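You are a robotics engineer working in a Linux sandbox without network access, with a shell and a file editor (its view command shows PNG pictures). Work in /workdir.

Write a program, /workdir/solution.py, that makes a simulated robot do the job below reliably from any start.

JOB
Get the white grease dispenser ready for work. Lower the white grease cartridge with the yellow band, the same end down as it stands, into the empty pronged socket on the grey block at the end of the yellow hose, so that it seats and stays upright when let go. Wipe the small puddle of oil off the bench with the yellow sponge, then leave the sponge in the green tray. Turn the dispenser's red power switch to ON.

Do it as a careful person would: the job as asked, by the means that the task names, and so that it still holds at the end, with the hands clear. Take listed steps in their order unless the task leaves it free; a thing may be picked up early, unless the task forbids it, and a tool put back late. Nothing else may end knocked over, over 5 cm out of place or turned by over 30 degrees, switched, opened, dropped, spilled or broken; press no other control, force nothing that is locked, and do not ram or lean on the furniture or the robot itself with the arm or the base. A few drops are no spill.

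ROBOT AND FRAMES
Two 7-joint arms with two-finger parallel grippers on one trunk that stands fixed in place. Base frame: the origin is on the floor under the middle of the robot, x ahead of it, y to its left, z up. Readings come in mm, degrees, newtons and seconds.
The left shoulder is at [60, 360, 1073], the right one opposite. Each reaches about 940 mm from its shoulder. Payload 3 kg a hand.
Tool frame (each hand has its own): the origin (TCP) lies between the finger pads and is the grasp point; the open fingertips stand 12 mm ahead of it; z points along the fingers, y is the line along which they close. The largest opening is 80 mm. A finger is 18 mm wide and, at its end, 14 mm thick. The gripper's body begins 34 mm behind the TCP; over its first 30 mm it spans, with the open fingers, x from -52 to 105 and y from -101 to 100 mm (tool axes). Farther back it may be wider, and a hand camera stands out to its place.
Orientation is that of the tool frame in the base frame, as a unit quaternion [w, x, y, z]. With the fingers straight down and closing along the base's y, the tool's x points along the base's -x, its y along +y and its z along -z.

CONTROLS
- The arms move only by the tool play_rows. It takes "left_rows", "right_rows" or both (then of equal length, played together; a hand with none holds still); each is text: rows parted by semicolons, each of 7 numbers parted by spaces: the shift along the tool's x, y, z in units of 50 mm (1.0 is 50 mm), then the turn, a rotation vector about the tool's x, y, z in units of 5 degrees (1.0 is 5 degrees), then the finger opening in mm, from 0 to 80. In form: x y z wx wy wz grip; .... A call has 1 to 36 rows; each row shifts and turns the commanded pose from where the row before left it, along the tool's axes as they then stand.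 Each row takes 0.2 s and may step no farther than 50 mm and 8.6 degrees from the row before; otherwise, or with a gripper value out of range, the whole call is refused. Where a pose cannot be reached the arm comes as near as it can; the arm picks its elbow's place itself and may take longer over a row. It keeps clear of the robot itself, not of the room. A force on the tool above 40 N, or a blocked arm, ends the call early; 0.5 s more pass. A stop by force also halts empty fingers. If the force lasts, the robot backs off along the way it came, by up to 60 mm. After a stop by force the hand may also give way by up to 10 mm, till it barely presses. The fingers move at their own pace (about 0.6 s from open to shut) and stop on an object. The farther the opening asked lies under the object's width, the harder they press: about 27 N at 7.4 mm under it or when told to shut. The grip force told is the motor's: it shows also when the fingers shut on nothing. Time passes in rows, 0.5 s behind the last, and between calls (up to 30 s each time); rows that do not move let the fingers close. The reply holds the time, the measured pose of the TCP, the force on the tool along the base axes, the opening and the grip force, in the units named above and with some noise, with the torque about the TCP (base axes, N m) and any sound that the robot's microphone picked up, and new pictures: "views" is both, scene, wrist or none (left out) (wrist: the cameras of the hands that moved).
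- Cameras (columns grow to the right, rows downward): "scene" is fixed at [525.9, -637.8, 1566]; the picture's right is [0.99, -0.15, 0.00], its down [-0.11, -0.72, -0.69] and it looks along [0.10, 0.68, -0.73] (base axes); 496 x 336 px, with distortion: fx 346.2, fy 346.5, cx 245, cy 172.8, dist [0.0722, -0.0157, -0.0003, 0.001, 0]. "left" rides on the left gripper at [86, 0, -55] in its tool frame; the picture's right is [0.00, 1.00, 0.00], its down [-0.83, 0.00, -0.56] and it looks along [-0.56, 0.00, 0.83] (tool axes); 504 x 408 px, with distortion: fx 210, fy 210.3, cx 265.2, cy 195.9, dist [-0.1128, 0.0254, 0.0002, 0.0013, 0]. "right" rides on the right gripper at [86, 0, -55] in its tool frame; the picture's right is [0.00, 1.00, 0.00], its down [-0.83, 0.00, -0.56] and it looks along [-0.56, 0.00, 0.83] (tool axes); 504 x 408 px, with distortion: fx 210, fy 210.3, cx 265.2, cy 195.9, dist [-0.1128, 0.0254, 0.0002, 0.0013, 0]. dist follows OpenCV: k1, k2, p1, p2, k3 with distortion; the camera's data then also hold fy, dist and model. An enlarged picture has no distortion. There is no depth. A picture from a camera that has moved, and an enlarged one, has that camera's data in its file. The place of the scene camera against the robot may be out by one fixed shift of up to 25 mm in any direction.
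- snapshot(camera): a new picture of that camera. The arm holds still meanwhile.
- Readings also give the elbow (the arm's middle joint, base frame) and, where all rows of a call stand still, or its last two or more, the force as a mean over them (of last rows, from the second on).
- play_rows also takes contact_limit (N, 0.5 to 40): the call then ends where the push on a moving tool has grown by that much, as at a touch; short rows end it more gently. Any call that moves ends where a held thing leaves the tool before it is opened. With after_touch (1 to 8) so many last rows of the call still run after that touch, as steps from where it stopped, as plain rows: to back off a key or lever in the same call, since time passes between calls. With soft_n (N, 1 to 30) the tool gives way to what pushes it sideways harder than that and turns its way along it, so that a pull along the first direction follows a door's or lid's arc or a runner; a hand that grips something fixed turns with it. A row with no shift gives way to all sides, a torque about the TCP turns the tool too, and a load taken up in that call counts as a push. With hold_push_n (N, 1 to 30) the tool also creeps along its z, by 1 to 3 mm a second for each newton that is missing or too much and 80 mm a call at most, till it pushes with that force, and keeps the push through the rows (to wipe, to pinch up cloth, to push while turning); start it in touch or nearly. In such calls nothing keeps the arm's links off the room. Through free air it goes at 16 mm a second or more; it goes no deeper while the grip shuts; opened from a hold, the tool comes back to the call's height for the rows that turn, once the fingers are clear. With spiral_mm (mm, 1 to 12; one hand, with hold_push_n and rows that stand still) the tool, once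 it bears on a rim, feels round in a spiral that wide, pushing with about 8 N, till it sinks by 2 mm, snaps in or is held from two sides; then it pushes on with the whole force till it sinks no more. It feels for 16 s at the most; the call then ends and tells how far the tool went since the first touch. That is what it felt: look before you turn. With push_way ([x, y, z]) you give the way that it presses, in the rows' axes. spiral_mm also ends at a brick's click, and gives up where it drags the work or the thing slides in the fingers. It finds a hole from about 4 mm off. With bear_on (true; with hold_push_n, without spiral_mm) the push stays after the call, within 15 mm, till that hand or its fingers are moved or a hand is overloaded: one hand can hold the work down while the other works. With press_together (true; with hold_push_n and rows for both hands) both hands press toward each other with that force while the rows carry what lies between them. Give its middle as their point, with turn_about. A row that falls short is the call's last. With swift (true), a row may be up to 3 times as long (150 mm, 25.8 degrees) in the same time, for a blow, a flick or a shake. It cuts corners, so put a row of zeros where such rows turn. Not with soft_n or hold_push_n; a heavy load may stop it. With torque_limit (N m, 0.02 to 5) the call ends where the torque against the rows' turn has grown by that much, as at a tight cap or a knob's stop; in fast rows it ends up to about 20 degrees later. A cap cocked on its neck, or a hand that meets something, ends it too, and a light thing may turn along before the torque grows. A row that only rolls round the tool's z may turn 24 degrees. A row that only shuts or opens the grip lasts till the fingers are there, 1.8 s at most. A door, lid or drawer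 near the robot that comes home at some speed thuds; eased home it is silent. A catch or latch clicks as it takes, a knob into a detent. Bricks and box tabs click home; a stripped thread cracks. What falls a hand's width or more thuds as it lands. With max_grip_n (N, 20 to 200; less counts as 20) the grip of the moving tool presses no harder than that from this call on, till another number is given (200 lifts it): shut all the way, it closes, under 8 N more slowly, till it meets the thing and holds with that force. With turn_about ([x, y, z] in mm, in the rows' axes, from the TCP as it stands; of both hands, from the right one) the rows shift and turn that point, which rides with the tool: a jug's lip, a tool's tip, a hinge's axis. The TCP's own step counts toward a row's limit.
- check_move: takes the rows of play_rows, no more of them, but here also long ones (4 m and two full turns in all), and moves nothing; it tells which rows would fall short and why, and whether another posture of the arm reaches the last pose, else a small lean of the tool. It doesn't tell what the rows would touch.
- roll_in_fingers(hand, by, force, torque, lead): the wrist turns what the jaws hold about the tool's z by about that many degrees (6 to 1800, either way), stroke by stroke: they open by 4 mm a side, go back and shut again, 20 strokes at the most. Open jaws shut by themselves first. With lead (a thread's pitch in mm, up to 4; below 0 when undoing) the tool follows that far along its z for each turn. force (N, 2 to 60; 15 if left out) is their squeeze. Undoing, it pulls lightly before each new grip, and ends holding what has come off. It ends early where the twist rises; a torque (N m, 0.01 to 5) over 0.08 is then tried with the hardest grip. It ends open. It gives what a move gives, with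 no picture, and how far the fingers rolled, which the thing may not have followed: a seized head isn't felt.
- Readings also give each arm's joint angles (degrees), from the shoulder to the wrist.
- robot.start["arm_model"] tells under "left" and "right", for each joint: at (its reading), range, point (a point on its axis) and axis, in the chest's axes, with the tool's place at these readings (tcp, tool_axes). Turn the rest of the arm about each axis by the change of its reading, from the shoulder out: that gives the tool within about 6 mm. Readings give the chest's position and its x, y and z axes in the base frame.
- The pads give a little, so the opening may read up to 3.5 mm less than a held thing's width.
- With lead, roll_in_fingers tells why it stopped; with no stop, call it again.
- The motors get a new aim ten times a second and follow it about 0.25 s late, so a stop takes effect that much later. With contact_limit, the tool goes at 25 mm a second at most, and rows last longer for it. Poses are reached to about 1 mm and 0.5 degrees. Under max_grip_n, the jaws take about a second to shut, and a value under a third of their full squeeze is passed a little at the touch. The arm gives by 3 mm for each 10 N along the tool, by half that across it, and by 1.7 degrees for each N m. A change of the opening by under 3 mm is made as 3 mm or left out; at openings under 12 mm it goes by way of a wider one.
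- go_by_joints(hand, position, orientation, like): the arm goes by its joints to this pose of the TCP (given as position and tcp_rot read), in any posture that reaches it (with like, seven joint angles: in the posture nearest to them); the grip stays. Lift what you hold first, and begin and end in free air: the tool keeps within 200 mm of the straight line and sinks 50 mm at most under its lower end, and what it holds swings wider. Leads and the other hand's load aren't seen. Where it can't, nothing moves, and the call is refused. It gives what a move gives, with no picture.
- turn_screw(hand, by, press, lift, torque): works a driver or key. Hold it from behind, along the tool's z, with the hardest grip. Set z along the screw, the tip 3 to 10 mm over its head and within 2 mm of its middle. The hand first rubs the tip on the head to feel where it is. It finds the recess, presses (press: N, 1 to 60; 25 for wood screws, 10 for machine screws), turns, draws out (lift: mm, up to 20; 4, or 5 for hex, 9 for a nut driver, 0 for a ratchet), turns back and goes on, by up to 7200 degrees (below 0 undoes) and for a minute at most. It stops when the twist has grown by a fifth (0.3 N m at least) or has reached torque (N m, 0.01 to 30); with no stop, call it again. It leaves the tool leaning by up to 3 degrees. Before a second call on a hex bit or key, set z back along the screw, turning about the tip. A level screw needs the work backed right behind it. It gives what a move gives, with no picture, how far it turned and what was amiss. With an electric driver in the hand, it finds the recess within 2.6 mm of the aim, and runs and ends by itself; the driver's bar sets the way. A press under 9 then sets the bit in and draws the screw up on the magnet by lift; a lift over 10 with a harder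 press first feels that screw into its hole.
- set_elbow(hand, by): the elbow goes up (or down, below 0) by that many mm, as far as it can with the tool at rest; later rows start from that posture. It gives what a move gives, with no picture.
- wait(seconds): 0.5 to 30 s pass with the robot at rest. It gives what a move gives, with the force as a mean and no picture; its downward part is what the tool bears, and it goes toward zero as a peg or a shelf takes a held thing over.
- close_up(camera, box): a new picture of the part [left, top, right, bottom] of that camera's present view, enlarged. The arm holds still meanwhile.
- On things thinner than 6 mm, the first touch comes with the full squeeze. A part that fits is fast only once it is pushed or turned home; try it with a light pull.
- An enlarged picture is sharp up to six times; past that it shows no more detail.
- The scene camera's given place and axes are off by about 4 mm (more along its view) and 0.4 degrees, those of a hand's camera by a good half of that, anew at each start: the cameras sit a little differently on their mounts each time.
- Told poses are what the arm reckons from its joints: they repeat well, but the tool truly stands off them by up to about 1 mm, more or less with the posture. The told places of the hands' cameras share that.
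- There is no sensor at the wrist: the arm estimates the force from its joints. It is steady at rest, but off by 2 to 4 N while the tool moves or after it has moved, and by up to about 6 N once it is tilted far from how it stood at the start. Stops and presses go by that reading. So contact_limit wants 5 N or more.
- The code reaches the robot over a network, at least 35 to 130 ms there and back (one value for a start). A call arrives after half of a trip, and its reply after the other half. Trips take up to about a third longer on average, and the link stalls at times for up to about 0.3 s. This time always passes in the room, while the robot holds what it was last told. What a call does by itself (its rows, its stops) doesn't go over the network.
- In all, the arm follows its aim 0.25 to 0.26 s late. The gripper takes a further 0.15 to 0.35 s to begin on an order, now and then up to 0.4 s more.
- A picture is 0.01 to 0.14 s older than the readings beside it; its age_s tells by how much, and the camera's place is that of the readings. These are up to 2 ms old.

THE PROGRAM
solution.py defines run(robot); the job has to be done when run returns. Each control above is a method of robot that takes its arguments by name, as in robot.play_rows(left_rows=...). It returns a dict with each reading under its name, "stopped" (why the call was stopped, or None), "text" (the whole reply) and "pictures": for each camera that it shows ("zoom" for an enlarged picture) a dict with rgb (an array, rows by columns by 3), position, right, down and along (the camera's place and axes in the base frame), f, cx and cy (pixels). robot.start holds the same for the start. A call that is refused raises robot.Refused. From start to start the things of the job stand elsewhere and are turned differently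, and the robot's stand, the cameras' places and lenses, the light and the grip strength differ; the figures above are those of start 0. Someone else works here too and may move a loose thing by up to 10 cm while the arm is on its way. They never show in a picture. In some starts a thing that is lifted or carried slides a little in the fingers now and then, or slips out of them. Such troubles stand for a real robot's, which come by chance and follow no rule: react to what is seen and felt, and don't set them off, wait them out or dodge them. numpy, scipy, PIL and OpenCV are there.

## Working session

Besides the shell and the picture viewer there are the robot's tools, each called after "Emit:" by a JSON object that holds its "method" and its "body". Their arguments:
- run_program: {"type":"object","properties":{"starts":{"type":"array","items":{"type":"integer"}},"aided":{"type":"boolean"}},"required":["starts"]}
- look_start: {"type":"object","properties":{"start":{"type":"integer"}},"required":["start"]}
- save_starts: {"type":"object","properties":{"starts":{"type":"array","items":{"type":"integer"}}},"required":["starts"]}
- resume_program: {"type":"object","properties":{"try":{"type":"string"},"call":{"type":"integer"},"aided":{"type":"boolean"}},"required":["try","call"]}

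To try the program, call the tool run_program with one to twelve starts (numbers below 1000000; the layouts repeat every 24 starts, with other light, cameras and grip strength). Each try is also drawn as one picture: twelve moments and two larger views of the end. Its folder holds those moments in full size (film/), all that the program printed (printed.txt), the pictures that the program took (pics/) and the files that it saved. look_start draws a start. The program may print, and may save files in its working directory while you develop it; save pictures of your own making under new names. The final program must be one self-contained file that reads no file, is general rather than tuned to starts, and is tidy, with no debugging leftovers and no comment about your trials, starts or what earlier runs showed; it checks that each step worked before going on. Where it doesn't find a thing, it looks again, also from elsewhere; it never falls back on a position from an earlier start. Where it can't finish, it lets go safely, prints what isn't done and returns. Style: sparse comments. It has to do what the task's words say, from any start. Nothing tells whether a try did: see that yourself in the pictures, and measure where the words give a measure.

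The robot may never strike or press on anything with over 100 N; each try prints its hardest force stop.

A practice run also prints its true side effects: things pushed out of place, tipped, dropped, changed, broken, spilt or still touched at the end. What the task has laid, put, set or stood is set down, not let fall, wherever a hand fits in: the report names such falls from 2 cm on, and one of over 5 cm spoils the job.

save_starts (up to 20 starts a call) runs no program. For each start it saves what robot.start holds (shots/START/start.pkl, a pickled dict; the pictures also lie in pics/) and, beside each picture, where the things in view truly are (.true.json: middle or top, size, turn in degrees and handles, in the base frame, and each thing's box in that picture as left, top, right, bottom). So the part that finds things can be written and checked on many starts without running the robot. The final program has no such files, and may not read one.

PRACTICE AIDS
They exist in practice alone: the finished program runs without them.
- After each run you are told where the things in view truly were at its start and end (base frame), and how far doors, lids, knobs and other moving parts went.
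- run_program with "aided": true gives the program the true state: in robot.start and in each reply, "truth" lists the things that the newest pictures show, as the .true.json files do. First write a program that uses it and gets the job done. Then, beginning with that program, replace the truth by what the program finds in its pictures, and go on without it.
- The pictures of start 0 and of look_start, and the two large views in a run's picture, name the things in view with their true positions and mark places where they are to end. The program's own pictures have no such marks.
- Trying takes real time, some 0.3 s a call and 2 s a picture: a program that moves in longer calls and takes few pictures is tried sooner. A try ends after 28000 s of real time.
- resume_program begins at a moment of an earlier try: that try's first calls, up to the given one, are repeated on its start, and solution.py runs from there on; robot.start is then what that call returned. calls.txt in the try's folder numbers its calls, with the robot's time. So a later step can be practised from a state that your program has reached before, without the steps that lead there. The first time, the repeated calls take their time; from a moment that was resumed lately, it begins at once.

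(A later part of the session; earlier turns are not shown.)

View /tmp/v.png

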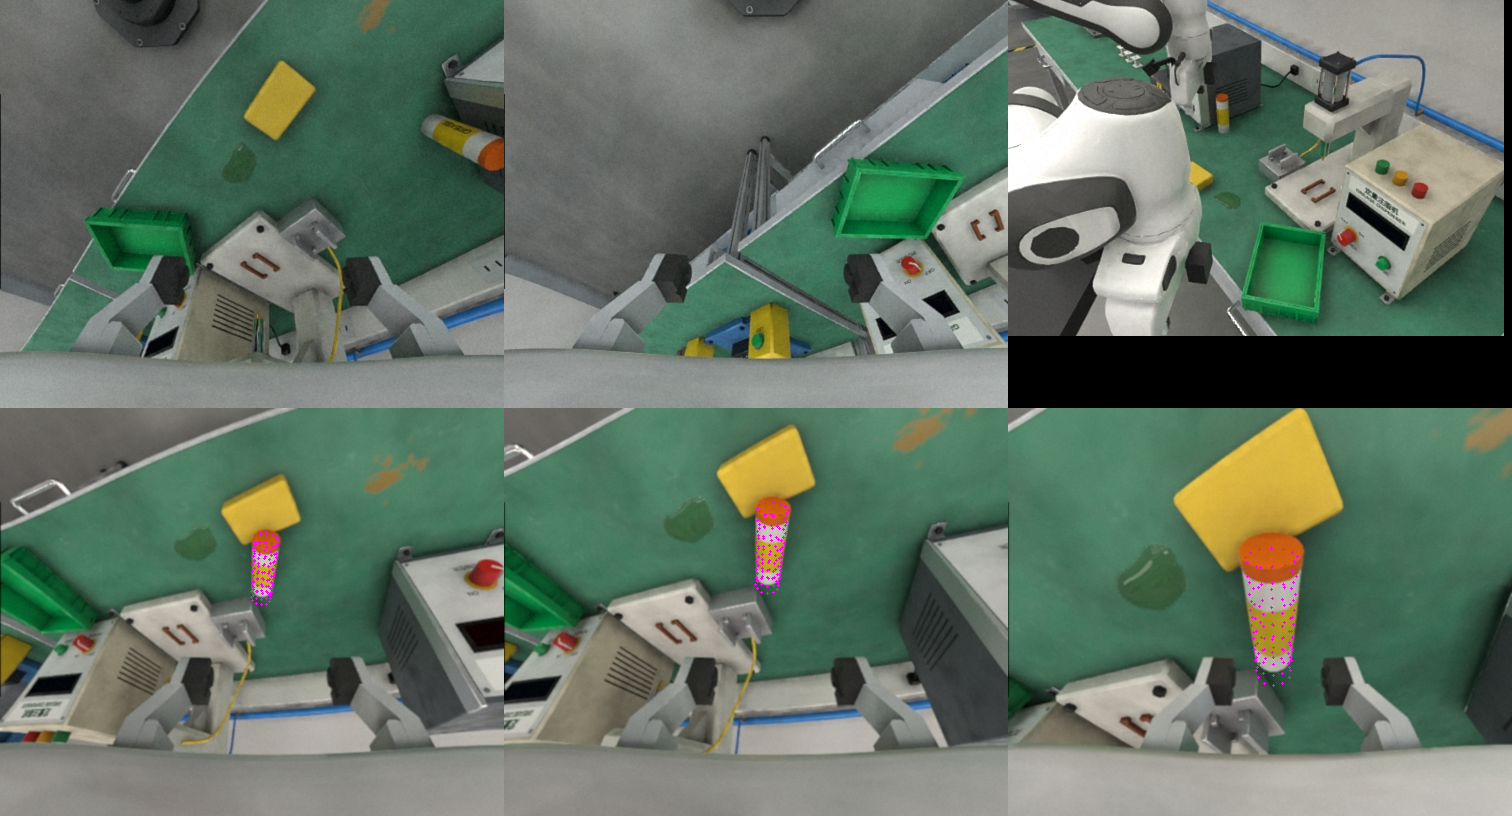

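```bash
cd /workdir/dev; wc -l parts/*.py; cat parts/1_geom.py
```

```text
  197 parts/1_geom.py
  536 parts/2_vision.py
  235 parts/3_arm.py
  710 parts/4_job.py
   21 parts/9_debug.py
    9 parts/xa.py
    6 parts/xb.py
   17 parts/xc.py
   23 parts/xd.py
   15 parts/xe.py
   26 parts/xf.py
    8 parts/xg.py
   16 parts/xh.py
 1819 total
"""Get the grease dispenser ready: seat the cartridge, wipe up the oil, switch the power on.

The bolted-down equipment is fitted to the pictures as one rigid model (the station); the loose
things are found afresh before each use. Every move is first played through on a model of the arm.
Lengths are in mm and angles in degrees. A pose is a pair (position, rotation matrix).
"""
import collections
import contextlib
import functools
import itertools

import cv2
import numpy as np
from scipy.optimize import least_squares
from scipy.spatial import KDTree
from scipy.spatial.transform import Rotation

X, Y, Z = np.eye(3)

# Station frame: origin on the floor under the socket, x into the bench, y to the left.
BENCH, BENCH_FRONT, PLATE, SEAT, PRONG_TOP = 820.0, -315.0, 845.0, 860.0, 892.0
STATION = {
    'block': ((-50, -45, BENCH), (47.8, 45, SEAT)),
    'plate': ((-100.6, -245, BENCH), (240, -46, PLATE)),
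    'dispenser': ((-80, -465, BENCH), (180, -265, 1060)),
    'pot box': ((-80, 320, BENCH), (180, 490, 1060)),
    'left prong': ((-28.5, 21.5, SEAT), (28.5, 28.5, PRONG_TOP)),
    'right prong': ((-28.5, -28.5, SEAT), (28.5, -21.5, PRONG_TOP)),
    'rails': ((-30, -165, PLATE), (30, -125, 857)),
    'column': ((150, -190, PLATE), (240, -100, 1045)),
    'head': ((-48, -192, 1040), (240, -98, 1118)),
    'nozzle': ((-12, -157, 960), (12, -133, 1040)),
    'cylinder': ((-35, -180, 1118), (35, -110, 1235)),
    'lamps': ((-58, -430, 1060), (-20, -300, 1090)),
    'knob': ((-108, -336, 890), (-80, -306, 920)),
    'button': ((-98, -420, 894), (-80, -398, 916)),
    'pot knob': ((-108, 390, 890), (-80, 420, 920)),
    'pot lamps': ((-58, 340, 1060), (-20, 470, 1090)),
    'pot': ((-90, 510, BENCH), (110, 720, 990)),
    'press': ((-130, -1150, BENCH), (370, -690, 1400)),
    'wall': ((370, -1500, BENCH), (450, 1500, 1800)),
}
KNOB_FACE, POT_KNOB_FACE = np.array([-107.0, -321.0, 905.0]), np.array([-107.0, 405.0, 905.0])
KNOB_RADIUS, KNOB_LENGTH = 14.0, 26.0
POINTER_ON = 45.0

TUBE_LENGTH, TUBE_RADIUS = 125.0, 18.25
BAND, CAP = (29.3, 89.1), (114.3, 125.0)
SPONGE = np.array([86.0, 56.0, 30.0])
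TRAY, TRAY_WALL, TRAY_FLOOR = np.array([200.0, 150.0, 50.0]), 9.0, 4.0

# Tool frame: palm, rear box, camera, camera stalk and flange.
HAND = [((-21, -101, -60), (21, 101, -34)), ((-29, -101, -103), (29, 101, -60)),
        ((-52, -21, -84), (-29, 21, -42)), ((70, -17, -86), (105, 17, -52)),
        ((29, -6, -104), (72, 6, -80)), ((-44, -88, -150), (44, 100, -106))]


def unit(v):
    return np.asarray(v, float) / np.linalg.norm(v)


def spin(vector):
    return cv2.Rodrigues(np.asarray(vector, float))[0]


def spin_between(start, end):
    return Rotation.from_matrix(end @ start.T).as_rotvec()


def turn(axis, degrees):
    return spin(unit(axis) * np.radians(degrees))


def swing(start, end):
    """The smallest rotation that takes one direction to another."""
    normal = np.cross(start, end)
    return spin(normal / (np.linalg.norm(normal) + 1e-12) * np.radians(angle(start, end)))


def angle(a, b):
    return np.degrees(np.arccos(np.clip(unit(a) @ unit(b), -1, 1)))


def heading(v):
    return np.degrees(np.arctan2(v[1], v[0]))


def aim(azimuth, pitch, roll=0):
    """Fingers pointing along the azimuth, pitched down; with no roll the camera is underneath."""
    return turn(Z, azimuth) @ turn(Y, pitch + 90) @ turn(Z, roll)


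def placed(pose, points):
    return np.asarray(points, float) @ pose[1].T + pose[0]


def local(pose, points):
    return (np.asarray(points, float) - pose[0]) @ pose[1]


def composed(pose, inner):
    return placed(pose, inner[0]), pose[1] @ inner[1]


def relative(pose, other):
    return local(pose, other[0]), pose[1].T @ other[1]


def shifted(pose, by):
    return pose[0] + by, pose[1]


def flat_pose(x, y, yaw, z=0.0):
    return np.array([x, y, z], float), turn(Z, yaw)


def corners(low, high):
    return np.array(list(itertools.product(*zip(low, high))), float)


def lattice(low, high, spacing):
    """Points over the faces of a box."""
    ticks = [np.linspace(a, b, int(np.ceil((b - a) / spacing)) + 1) for a, b in zip(low, high)]
    points = np.stack(np.meshgrid(*ticks), -1).reshape(-1, 3)
    return points[(np.isclose(points, low) | np.isclose(points, high)).any(1)]


def rings(radius, heights, count=36):
    a = np.linspace(0, 2 * np.pi, count, endpoint=False)
    return np.vstack([np.c_[radius * np.cos(a), radius * np.sin(a), np.full(count, h)] for h in heights])


def upright_bounds(size):
    return size * [-0.5, -0.5, 0], size * [0.5, 0.5, 1]


def finger_bounds(opening):
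    """The tip and the thicker root of each finger."""
    half = opening / 2
    parts = [((-9.5, half, -12), (9.5, half + 14, 12)), ((-10.5, half, -34), (10.5, half + 26, -12))]
    return parts + [((a[0], -b[1], a[2]), (b[0], -a[1], b[2])) for a, b in parts]


class Boxes:
    """Solid boxes, each given as (pose, low corner, high corner)."""

    def __init__(self, boxes):
        self.boxes = [(pose, np.asarray(low, float), np.asarray(high, float)) for pose, low, high in boxes]

    def __add__(self, other):
        return Boxes(self.boxes + other.boxes)

    def gap(self, points, radii=0.0, far=40.0):
        """The least distance from the points (or balls) to any box, counted up to far."""
        least = far
        reach = far + np.max(radii)
        near_low, near_high = points.min(0) - reach, points.max(0) + reach
        for pose, low, high in self.boxes:
            middle, half = placed(pose, (low + high) / 2), np.abs(pose[1]) @ (high - low) / 2
            if (middle + half < near_low).any() or (middle - half > near_high).any():
                continue
            p = local(pose, points)
            out = np.maximum(np.maximum(low - p, p - high), 0)
            least = min(least, np.min(np.sqrt(np.einsum('ij,ij->i', out, out)) - radii))
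        return least

    def hide(self, eye, points):
        """Which points lie behind a box, seen from the eye."""
        hidden = np.zeros(len(points), bool)
        for pose, low, high in self.boxes:
            start = local(pose, eye)
            way = local(pose, points) - start + 1e-9
            a, b = (low + 0.5 - start) / way, (high - 0.5 - start) / way
            enter, leave = np.minimum(a, b).max(1), np.maximum(a, b).min(1)
            hidden |= (enter < leave) & (enter < 1) & (leave > 0)
        return hidden


def station_boxes(station, without=()):
    return Boxes([(station, *bounds) for name, bounds in STATION.items() if name not in without])


def tray_boxes(tray):
    (x, y, z), wall = TRAY * [0.5, 0.5, 1], TRAY_WALL
    return Boxes([(tray, (-x, -y, 0), (x, wall - y, z)), (tray, (-x, y - wall, 0), (x, y, z)),
                  (tray, (-x, -y, 0), (wall - x, y, z)), (tray, (x - wall, -y, 0), (x, y, z))])


def tube_boxes(tube, margin=0):
    low, high = upright_bounds(np.array([2 * TUBE_RADIUS, 2 * TUBE_RADIUS, TUBE_LENGTH]))
    return Boxes([(tube, low - margin, high + margin)])


def sponge_boxes(sponge):
    return Boxes([(sponge, -SPONGE / 2, SPONGE / 2)])
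```

```bash
cd /workdir/dev; sed -n 1,420p parts/2_vision.py
```

```text
TUBE_POINTS = rings(TUBE_RADIUS, np.linspace(0, TUBE_LENGTH, 9), 12)
SPONGE_POINTS = lattice(-SPONGE / 2, SPONGE / 2, 15)
TRAY_OUTLINE = np.vstack([corners((-98, -73.5, 20), (98, 73.5, 48)), corners((-97, -67, 0), (97, 67, 0))])


class Picture:
    """A camera picture with its projection and its colour classes."""

    def __init__(self, data, tool=None, opening=80.0, load=()):
        self.eye = np.array(data['position'], float)
        self.axes = np.array([data['right'], data['down'], data['along']], float)
        self.focal = np.array([data['f'], data.get('fy', data['f'])], float)
        self.centre = np.array([data['cx'], data['cy']], float)
        self.dist = np.array(data.get('dist', np.zeros(5)), float)
        self.rgb = cv2.GaussianBlur(np.asarray(data['rgb'], np.float32), (0, 0), 0.7)
        self.height, self.width = self.rgb.shape[:2]
        self.on_hand = tool is not None
        self.clear = self.past_hand(tool, opening) if self.on_hand else np.ones(self.rgb.shape[:2], bool)
        if len(load):
            self.clear &= ~self.cover(placed(tool, load), 4)
        r, g, b = (self.rgb[..., i] + 2 for i in range(3))
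        self.greenness, self.warmth = g - r, r - b
        self.red_ratio, self.blue_ratio = red, blue = r / g, b / g
        lit = self.clear & (self.rgb.max(2) > 30)
        self.green = lit & (red < 0.78) & (blue < 1.0)
        self.tray = lit & (red < 0.45) & (blue < 0.72)
        self.yellow = lit & (red > 0.9) & (red < 1.42) & (blue < 0.52)
        self.orange = lit & (red > 1.42) & (red < 3.0) & (blue < 0.66)
        self.red = lit & (red > 1.8) & ((blue > 0.66) | (red > 3.0))
        self.white = lit & (red > 0.8) & (red < 1.2) & (blue > 0.75)

    def past_hand(self, tool, opening):
        """Which pixels are not covered by the camera's own gripper."""
        columns, rows = np.meshgrid(np.arange(1.5, self.width, 4), np.arange(1.5, self.height, 4))
        far = self.eye + 500 * self.rays(np.c_[columns.ravel(), rows.ravel()])
        parts = finger_bounds(opening) + [((-21, -140, -103), (21, 140, -34))]
        gripper = Boxes([(tool, np.subtract(low, 3), np.add(high, 3)) for low, high in parts])
        covered = gripper.hide(self.eye, far).reshape(rows.shape).astype(np.uint8)
        return cv2.resize(covered, (self.width, self.height), interpolation=cv2.INTER_NEAREST) == 0

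    def ideal(self, points):
        """Image-plane coordinates of points, without the lens distortion."""
        p = (np.asarray(points, float) - self.eye) @ self.axes.T
        return p[..., :2] / np.maximum(p[..., 2:], 1.0)

    def project(self, points):
        x, y = np.moveaxis(np.clip(self.ideal(points), -2.5, 2.5), -1, 0)
        k1, k2, p1, p2, k3 = self.dist
        r2 = x * x + y * y
        scale = np.maximum(1 + r2 * (k1 + r2 * (k2 + r2 * k3)), 0.7)
        bent = np.stack([x * scale + 2 * p1 * x * y + p2 * (r2 + 2 * x * x),
                         y * scale + 2 * p2 * x * y + p1 * (r2 + 2 * y * y)], -1)
        return bent * self.focal + self.centre

    def undistort(self, pixels):
        bent = (np.asarray(pixels, float).reshape(-1, 1, 2) - self.centre) / self.focal
        stop = (cv2.TERM_CRITERIA_COUNT, 12, 0)
        return cv2.undistortPointsIter(bent, np.eye(3), self.dist, None, None, stop).reshape(-1, 2)

    def rays(self, pixels):
        ideal = self.undistort(pixels)
        rays = np.c_[ideal, np.ones(len(ideal))] @ self.axes
        return rays / np.linalg.norm(rays, axis=1, keepdims=True)

    def at_height(self, pixels, z):
        rays = self.rays(pixels)
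        return self.eye + rays * ((z - self.eye[2]) / np.minimum(rays[:, 2:], -1e-3))

    def pick(self, mask, pixels, margin=0):
        """The mask at the pixels; False outside the picture."""
        column, row = np.moveaxis(np.round(pixels).astype(int), -1, 0)
        inside = (column >= margin) & (column < self.width - margin) & (row >= margin) & (row < self.height - margin)
        return inside & mask[np.clip(row, 0, self.height - 1), np.clip(column, 0, self.width - 1)]

    def sample(self, image, pixels):
        return cv2.remap(image, pixels.astype(np.float32), None, cv2.INTER_LINEAR, borderMode=cv2.BORDER_REPLICATE)

    def sees(self, points, occluders=None):
        visible = self.pick(self.clear, self.project(points), 3)
        return visible if occluders is None else visible & ~occluders.hide(self.eye, points)

    def cover(self, points, grow=0):
        """The pixels covered by the convex hull of the points."""
        mask = np.zeros((self.height, self.width), np.uint8)
        cv2.fillConvexPoly(mask, cv2.convexHull(np.round(self.project(points)).astype(np.int32)), 1)
        return grown(mask, grow)

    def scale(self, point):
        """Pixels per mm at a point."""
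        return self.focal[0] / max((point - self.eye) @ self.axes[2], 20.0)


def disc(radius):
    return cv2.getStructuringElement(cv2.MORPH_ELLIPSE, (2 * int(radius) + 1,) * 2)


def grown(mask, radius):
    return cv2.dilate(mask.astype(np.uint8), disc(radius)) > 0


def opened(mask, radius):
    return cv2.morphologyEx(mask.astype(np.uint8), cv2.MORPH_OPEN, disc(radius)) > 0


def blobs(mask, least, most=8):
    """The largest patches of a mask, as (mask, middle)."""
    count, labels, stats, middles = cv2.connectedComponentsWithStats(mask.astype(np.uint8))
    order = sorted(range(1, count), key=lambda i: -stats[i, cv2.CC_STAT_AREA])
    return [(labels == i, middles[i]) for i in order[:most] if stats[i, cv2.CC_STAT_AREA] >= least]


def outline(mask):
    found = cv2.findContours(mask.astype(np.uint8), cv2.RETR_EXTERNAL, cv2.CHAIN_APPROX_NONE)[0]
    return np.vstack(found).reshape(-1, 2).astype(float)


def fit_outlines(pic, guess, parts, occluders=None, prior=None):
    """Fit convex parts to their masks by matching how far each reaches in many directions.

    A part is a mask and a function from the parameters to the part's visible points.
    Returns the parameters and the typical misfit in pixels.
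    """
    directions, measured = rings(1, [0], 32)[:, :2].T, []
    for mask, shape in parts:
        if mask.any():
            pixels = outline(mask)
            reach = pic.undistort(pixels) @ directions
            uncut = pic.pick(~grown(~pic.clear, 2), pixels[reach.argmax(0)], 2)
            measured.append((shape, reach.max(0), uncut))
    values, misfit = np.array(guess, float), np.inf
    for softness in (4.0, 1.0):
        trusted = []
        for shape, _, uncut in measured:
            points = shape(values)
            trusted.append(uncut & pic.sees(points[(pic.ideal(points) @ directions).argmax(0)], occluders))
        if sum(use.sum() for use in trusted) < 8:
            return values, np.inf

        def misses(v):
            return np.concatenate([((pic.ideal(shape(v)) @ directions).max(0) - reach)[use] * pic.focal[0]
                                   for (shape, reach, _), use in zip(measured, trusted)])

        values = least_squares(lambda v: np.r_[misses(v), prior(v) if prior else []], values, loss='cauchy',
                               f_scale=softness, x_scale='jac', max_nfev=30).x
        misfit = np.median(np.abs(misses(values)))
    return values, misfit


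def share(hits, among):
    return (hits & among).sum() / max(among.sum(), 1)


def overlap(pic, mask, points):
    """How well the hull of a mask matches that of the points, where the picture is clear."""
    hull = cv2.fillConvexPoly(np.zeros(mask.shape, np.uint8), cv2.convexHull(outline(mask).astype(np.int32)), 1) > 0
    covered = pic.cover(points)
    return share(hull & covered, (hull | covered) & pic.clear)


def in_work_area(station, point):
    x, y, _ = local(station, point)
    return BENCH_FRONT - 20 < x < 370 and -620 < y < 900


def station_score(pictures, stations):
    """How well each station pose explains where the pictures show green mat, from -1 to 1."""
    mat = np.vstack([lattice((-300, -520, BENCH), (-120, 700, BENCH), 45),
                     lattice((-90, 80, BENCH), (300, 270, BENCH), 40)])
    other = np.vstack([lattice((-360, -520, BENCH), (-330, 700, BENCH), 40),
                       lattice((-85, -230, PLATE), (60, -60, PLATE), 30),
                       lattice((-80, -450, 880), (-80, -280, 1040), 30),
                       lattice((-80, 335, 840), (-80, 475, 1040), 35)])
    points, sign = np.vstack([mat, other]), np.r_[np.ones(len(mat)), -np.ones(len(other))]
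    world = np.array([placed(s, points) for s in stations])
    agree, seen = np.zeros(len(stations)), np.zeros(len(stations))
    for pic in pictures:
        pixels = pic.project(world)
        visible = pic.pick(pic.clear, pixels)
        agree += (visible * sign * (2 * pic.pick(pic.green, pixels) - 1)).sum(1)
        seen += visible.sum(1)
    return agree / np.maximum(seen, 0.4 * len(points) * len(pictures))


def station_edges(eye, names, spacing):
    """Points on the equipment's outline seen from the eye, with a step along it and one towards the mat."""
    line = np.linspace((BENCH_FRONT, -500, BENCH), (BENCH_FRONT, 800, BENCH), 60)
    found = [(line, line + Y, line + X)] if 'bench' in names else []
    for low, high in (np.array(STATION[name], float) for name in names if name in STATION):
        for along, side_a, side_b in itertools.product(range(3), (0, 1), (0, 1)):
            a, b = (along + 1) % 3, (along + 2) % 3
            start = low.copy()
            start[a], start[b] = (low, high)[side_a][a], (low, high)[side_b][b]
            outward = np.zeros(3)
            outward[a], outward[b] = 2 * side_a - 1, 2 * side_b - 1
            facing = (eye - start) * outward > 0
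            if facing[a] != facing[b]:
                step = np.eye(3)[along]
                points = start + np.arange(4, high[along] - low[along] - 3, spacing)[:, None] * step
                found.append((points, points + step, points + outward))
    return [np.vstack(column) for column in zip(*found)]


def trace_edges(pic, pose, edges, image, window, occluders, inner, outer):
    """Where the image really rises across the model's edges: their points, normals and found pixels.

    An edge point comes with a step along its edge and one towards the side where the image is higher.
    """
    use = pic.sees(placed(pose, edges[0]), occluders)
    points = edges[0][use]
    if not use.any():
        return points, np.zeros((0, 2)), np.zeros((0, 2))
    pixels, ahead, higher = (pic.project(placed(pose, column[use])) for column in edges)
    normals = (ahead - pixels) @ np.array([[0, 1], [-1, 0]])
    normals *= np.sign(((higher - pixels) * normals).sum(1, keepdims=True) + 1e-9)
    normals /= np.linalg.norm(normals, axis=1, keepdims=True) + 1e-9
    steps = np.arange(-window - 3, window + 3.1, 0.5)
    track = pixels[:, None] + steps[:, None] * normals[:, None]
    profile = pic.sample(image, track)
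    rise = np.zeros_like(profile)
    rise[:, 2:-2] = np.maximum(profile[:, 4:] - profile[:, :-4], 0)
    strength = rise[:, 6:-6] * (pic.pick(outer, track)[:, :-12] & pic.pick(inner, track)[:, 12:])
    around = strength.argmax(1)[:, None] + 6 + np.arange(-3, 4)
    weight = np.take_along_axis(rise, around, 1) ** 2 + 1e-9
    offset = (weight * steps[around]).sum(1) / weight.sum(1)
    good = strength.max(1) > 4
    return points[good], normals[good], (pixels + offset[:, None] * normals)[good]


def fit_edges(pictures, guess, pose_of, trace, windows, stiffness=0.05):
    """Pull a model onto the edges that trace finds, in ever narrower windows; also returns how many points fit."""
    values, fitting = np.array(guess, float), 0
    for window in windows:
        found = [(pic, *trace(pic, pose_of(values), window)) for pic in pictures]

        def misses(v):
            return np.concatenate([((pic.project(placed(pose_of(v), points)) - targets) * normals).sum(1)
                                   for pic, points, normals, targets in found])

        if len(misses(values)) < 15:
            return values, 0
        start = values
        values = least_squares(lambda v: np.r_[misses(v), (v - start) * stiffness], start, loss='soft_l1',
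                               f_scale=window / 5).x
        fitting = (np.abs(misses(values)) < windows[-1] / 2).sum()
    return values, fitting


def fit_station(pictures, guess, names, spacing, windows, loose=Boxes([])):
    """Refine the station's x, y, yaw and, if given, height on its outline against the mat, past the loose things."""
    def trace(pic, pose, window):
        edges = station_edges(local(pose, pic.eye), names, spacing)
        mat, other = pic.green & ~pic.tray, pic.clear & ~pic.green & ~pic.yellow
        return trace_edges(pic, pose, edges, pic.greenness, window, station_boxes(pose) + loose, mat, other)

    return fit_edges(pictures, guess, lambda v: flat_pose(*v), trace, windows)


def flat_values(pose):
    return [*pose[0][:2], heading(pose[1][:, 0])]


def find_socket(pic, station, tube):
    """The station's pose from a close view of the socket, its height as this camera sees it; or None."""
    cartridge = tube_boxes(tube, 6)
    values = fit_station([pic], flat_values(station), ('block', 'plate'), 2.5, (24, 12, 6), cartridge)[0]
    values, fitting = fit_station([pic], [*values, 0], ('block', 'plate'), 2.5, (6, 4, 3), cartridge)
    log('socket fit', fitting, flat_pose(*values)[0] - station[0])
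    found = flat_pose(*values)
    return found if fitting > 60 and np.linalg.norm(found[0] - station[0]) < 15 else None


def find_station(pictures):
    """Try each red spot as either power knob, at every bearing, and refine the best pose."""
    guesses = []
    for pic in pictures:
        for _, middle in blobs(pic.red, 12):
            spot = pic.at_height(middle, KNOB_FACE[2])[0]
            for knob, yaw in itertools.product((KNOB_FACE, POT_KNOB_FACE), range(-90, 91, 3)):
                rotation = turn(Z, yaw)
                guess = ((spot - rotation @ (knob + 8 * X)) * [1, 1, 0], rotation)
                if -1300 < local(guess, np.zeros(3))[0] < BENCH_FRONT - 150:
                    guesses.append(guess)
    if not guesses:
        return None
    station = guesses[station_score(pictures, guesses).argmax()]
    near = [pic for pic in pictures if pic.on_hand]
    names = ('bench', 'block', 'plate', 'dispenser', 'pot box')
    values, fitting = fit_station(near, flat_values(station), names, 10, (14, 8, 4, 3))
    station = flat_pose(*values)
    return station if fitting > 60 and station_score(near, [station])[0] > 0.55 else None


def tube_side(eye, tube, span, radius=TUBE_RADIUS):
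    """The rims of a stretch of a cylinder, as far as they face the eye."""
    x, y, _ = local(tube, eye)
    half = np.arccos(min(radius / max(np.hypot(x, y), 1e-6), 1.0))
    a = np.arctan2(y, x) + np.linspace(-half, half, 19)
    return placed(tube, np.vstack([np.c_[radius * np.cos(a), radius * np.sin(a), np.full(19, h)] for h in span]))


def tube_cap(eye, tube):
    side = tube_side(eye, tube, CAP, TUBE_RADIUS + 0.5)
    if local(tube, eye)[2] < TUBE_LENGTH:
        return side
    return np.vstack([side, placed(tube, rings(TUBE_RADIUS + 0.5, [TUBE_LENGTH]))])


def tube_score(pic, tube, occluders):
    """How well the picture shows cap, band and white body where this pose puts them, from 0 to 1."""
    stretches = [(pic.orange, (117, 123)), (pic.yellow, np.linspace(36, 86, 6)), (pic.white, (8, 22, 97, 109))]
    shares = []
    for mask, heights in stretches:
        points = rings(TUBE_RADIUS, heights, 24)
        normals = points * [1, 1, 0] / TUBE_RADIUS
        if mask is pic.orange:
            top = np.vstack([rings(r, [TUBE_LENGTH], 12) for r in (6, 13)])
            points, normals = np.vstack([points, top]), np.vstack([normals, np.tile(Z, (len(top), 1))])
        sight = local(tube, pic.eye) - points
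        facing = (sight * normals).sum(1) > 0.25 * np.linalg.norm(sight, axis=1)
        visible = facing & pic.sees(placed(tube, points), occluders)
        if visible.sum() >= 6:
            shares.append(share(pic.pick(mask, pic.project(placed(tube, points))), visible))
    return np.mean(shares) if len(shares) >= 2 else 0.0


def tube_edges(eye):
    """The borders of band and cap seen from the eye, each with a step along it and one into the colour."""
    half = np.arccos(min(TUBE_RADIUS / max(np.hypot(*eye[:2]), 1e-6), 1.0))
    arc, sides = np.linspace(-0.8, 0.8, 15) * half, np.repeat([-half, half], 10)
    heights = np.tile(np.linspace(BAND[0] + 6, BAND[1] - 6, 10), 2)

    def at(bearing, height):
        bearing = bearing + np.arctan2(eye[1], eye[0])
        height = np.broadcast_to(height, bearing.shape)
        return np.c_[TUBE_RADIUS * np.cos(bearing), TUBE_RADIUS * np.sin(bearing), height]

    borders = (BAND[0], 1), (BAND[1], -1), (CAP[0], 1)
    found = [(at(arc, h), at(arc + 0.05, h), at(arc, h + into)) for h, into in borders]
    found.append((at(sides, heights), at(sides, heights + 1), at(sides / 2, heights)))
    return [np.vstack(column) for column in zip(*found)]


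def fit_tube(pic, guess, pose_of, occluders):
    """Fit the cartridge's band and cap; pose_of turns the parameters into its pose (origin at the foot)."""
    values = guess = np.array(guess, float)
    for slack in (14, 5):
        tube = pose_of(values)
        room = 2 + slack * pic.scale(placed(tube, 80 * Z))
        near_band = pic.cover(placed(tube, rings(TUBE_RADIUS, BAND, 12)), room) & pic.yellow
        deep = max(np.percentile(np.r_[pic.blue_ratio[near_band], 0], 25) + 0.025, 0.25)
        band = grown(opened(near_band & (pic.blue_ratio < deep), 1), 3) & near_band
        band = opened(cv2.morphologyEx(band.astype(np.uint8), cv2.MORPH_CLOSE, disc(room / 5)), room / 5)
        cap = opened(pic.cover(placed(tube, rings(TUBE_RADIUS, CAP, 12)), room) & pic.orange, 1)
        parts = [(band, lambda v: tube_side(pic.eye, pose_of(v), BAND))]
        parts += [(mask, lambda v: tube_cap(pic.eye, pose_of(v))) for mask, _ in blobs(cap, 12, 1)]
        values, misfit = fit_outlines(pic, values, parts, occluders, lambda v: 0.03 * (v - guess))
    if np.isinf(misfit):
        return pose_of(guess), 0.0

    def trace(_, tube, window):
        edges, coloured = tube_edges(local(tube, pic.eye)), pic.yellow | pic.orange
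        return trace_edges(pic, tube, edges, pic.warmth, window, occluders, coloured, ~coloured)

    fits = [fit_edges([pic], start, pose_of, trace, (6, 4, 2), 0.1) for start in (values, guess)]
    tube = pose_of(max(fits, key=lambda fit: fit[1])[0])
    return tube, tube_score(pic, tube, occluders)


def standing_tube(v, ground=BENCH):
    return np.array([v[0], v[1], ground]), np.eye(3)


def lying_tube(v, ground=BENCH):
    rotation = turn(Z, v[2]) @ turn(Y, 90)
    return np.array([v[0], v[1], ground + TUBE_RADIUS]) - 60 * rotation[:, 2], rotation


def fit_free_tube(pic, near, occluders):
    """Fit the cartridge's place and lean, starting from a pose near by."""
    def pose_of(v):
        rotation = near[1] @ spin(np.radians([v[3], v[4], 0]))
        return placed(near, 80 * Z) + v[:3] - 80 * rotation[:, 2], rotation
    return fit_tube(pic, np.zeros(5), pose_of, occluders)


def fit_held_tube(pic, tool, in_hand):
    """Fit the cartridge between the pads, where it shifts and pivots about the closing line, unless it hangs askew."""
    def pose_of(v):
        return composed(tool, composed((v[:3], turn(Y, v[3])), in_hand))
    fits = [fit_tube(pic, [*(slide * in_hand[1][:, 2]), 0], pose_of, None) for slide in (0, -14)]
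    tube, score = max(fits, key=lambda fit: round(fit[1], 1))
    return (tube, score) if abs(local(tool, tube[0])[1]) < 4.5 else fit_free_tube(pic, tube, None)


def ground_under(station, point):
    """The height of the bench, the plate or the block at a place."""
    x, y, _ = local(station, point)
    raised = STATION['plate'], STATION['block']
    return max((high[2] for low, high in raised if low[0] < x < high[0] and low[1] < y < high[1]), default=BENCH)


def find_tube(pic, station):
    """The cartridge standing, lying or leaning somewhere on the bench, or None."""
    occluders, found = station_boxes(station), []
    yellows = [opened(pic.yellow & (pic.blue_ratio < deep), 1) for deep in (0.28, 0.4)]
    bands = [middle for mask in yellows for _, middle in blobs(mask, 15, 5)]
    caps = blobs(opened(pic.orange, 1), 12) + blobs(grown(pic.orange & ~grown(opened(pic.orange, 2), 5), 1), 12)
    for (_, cap), ground in itertools.product(caps, (BENCH, PLATE)):
        guesses = [(pic.at_height(cap, ground + 121)[0, :2], standing_tube)] if pic.eye[2] > ground + 150 else []
        for band in bands:
            guesses.append((pic.at_height(band, ground + 66)[0, :2], standing_tube))
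            top, middle = pic.at_height([cap, band], ground + 26)
            if 35 < np.linalg.norm(top - middle) < 90:
                guesses.append((np.r_[middle[:2], heading(top - middle)], lying_tube))
        for guess, model in guesses:
            middle, top = placed(model(guess, ground), [62 * Z, 120 * Z])
            possible = in_work_area(station, middle) and (ground == BENCH or ground_under(station, middle) > BENCH)
            if possible and np.linalg.norm(pic.project(top) - cap) < 4 + 30 * pic.scale(top):
                tube, score = fit_tube(pic, guess, functools.partial(model, ground=ground), occluders)
                sunk = pic.on_hand and occluders.gap(placed(tube, [30 * Z, 95 * Z])) < 12
```

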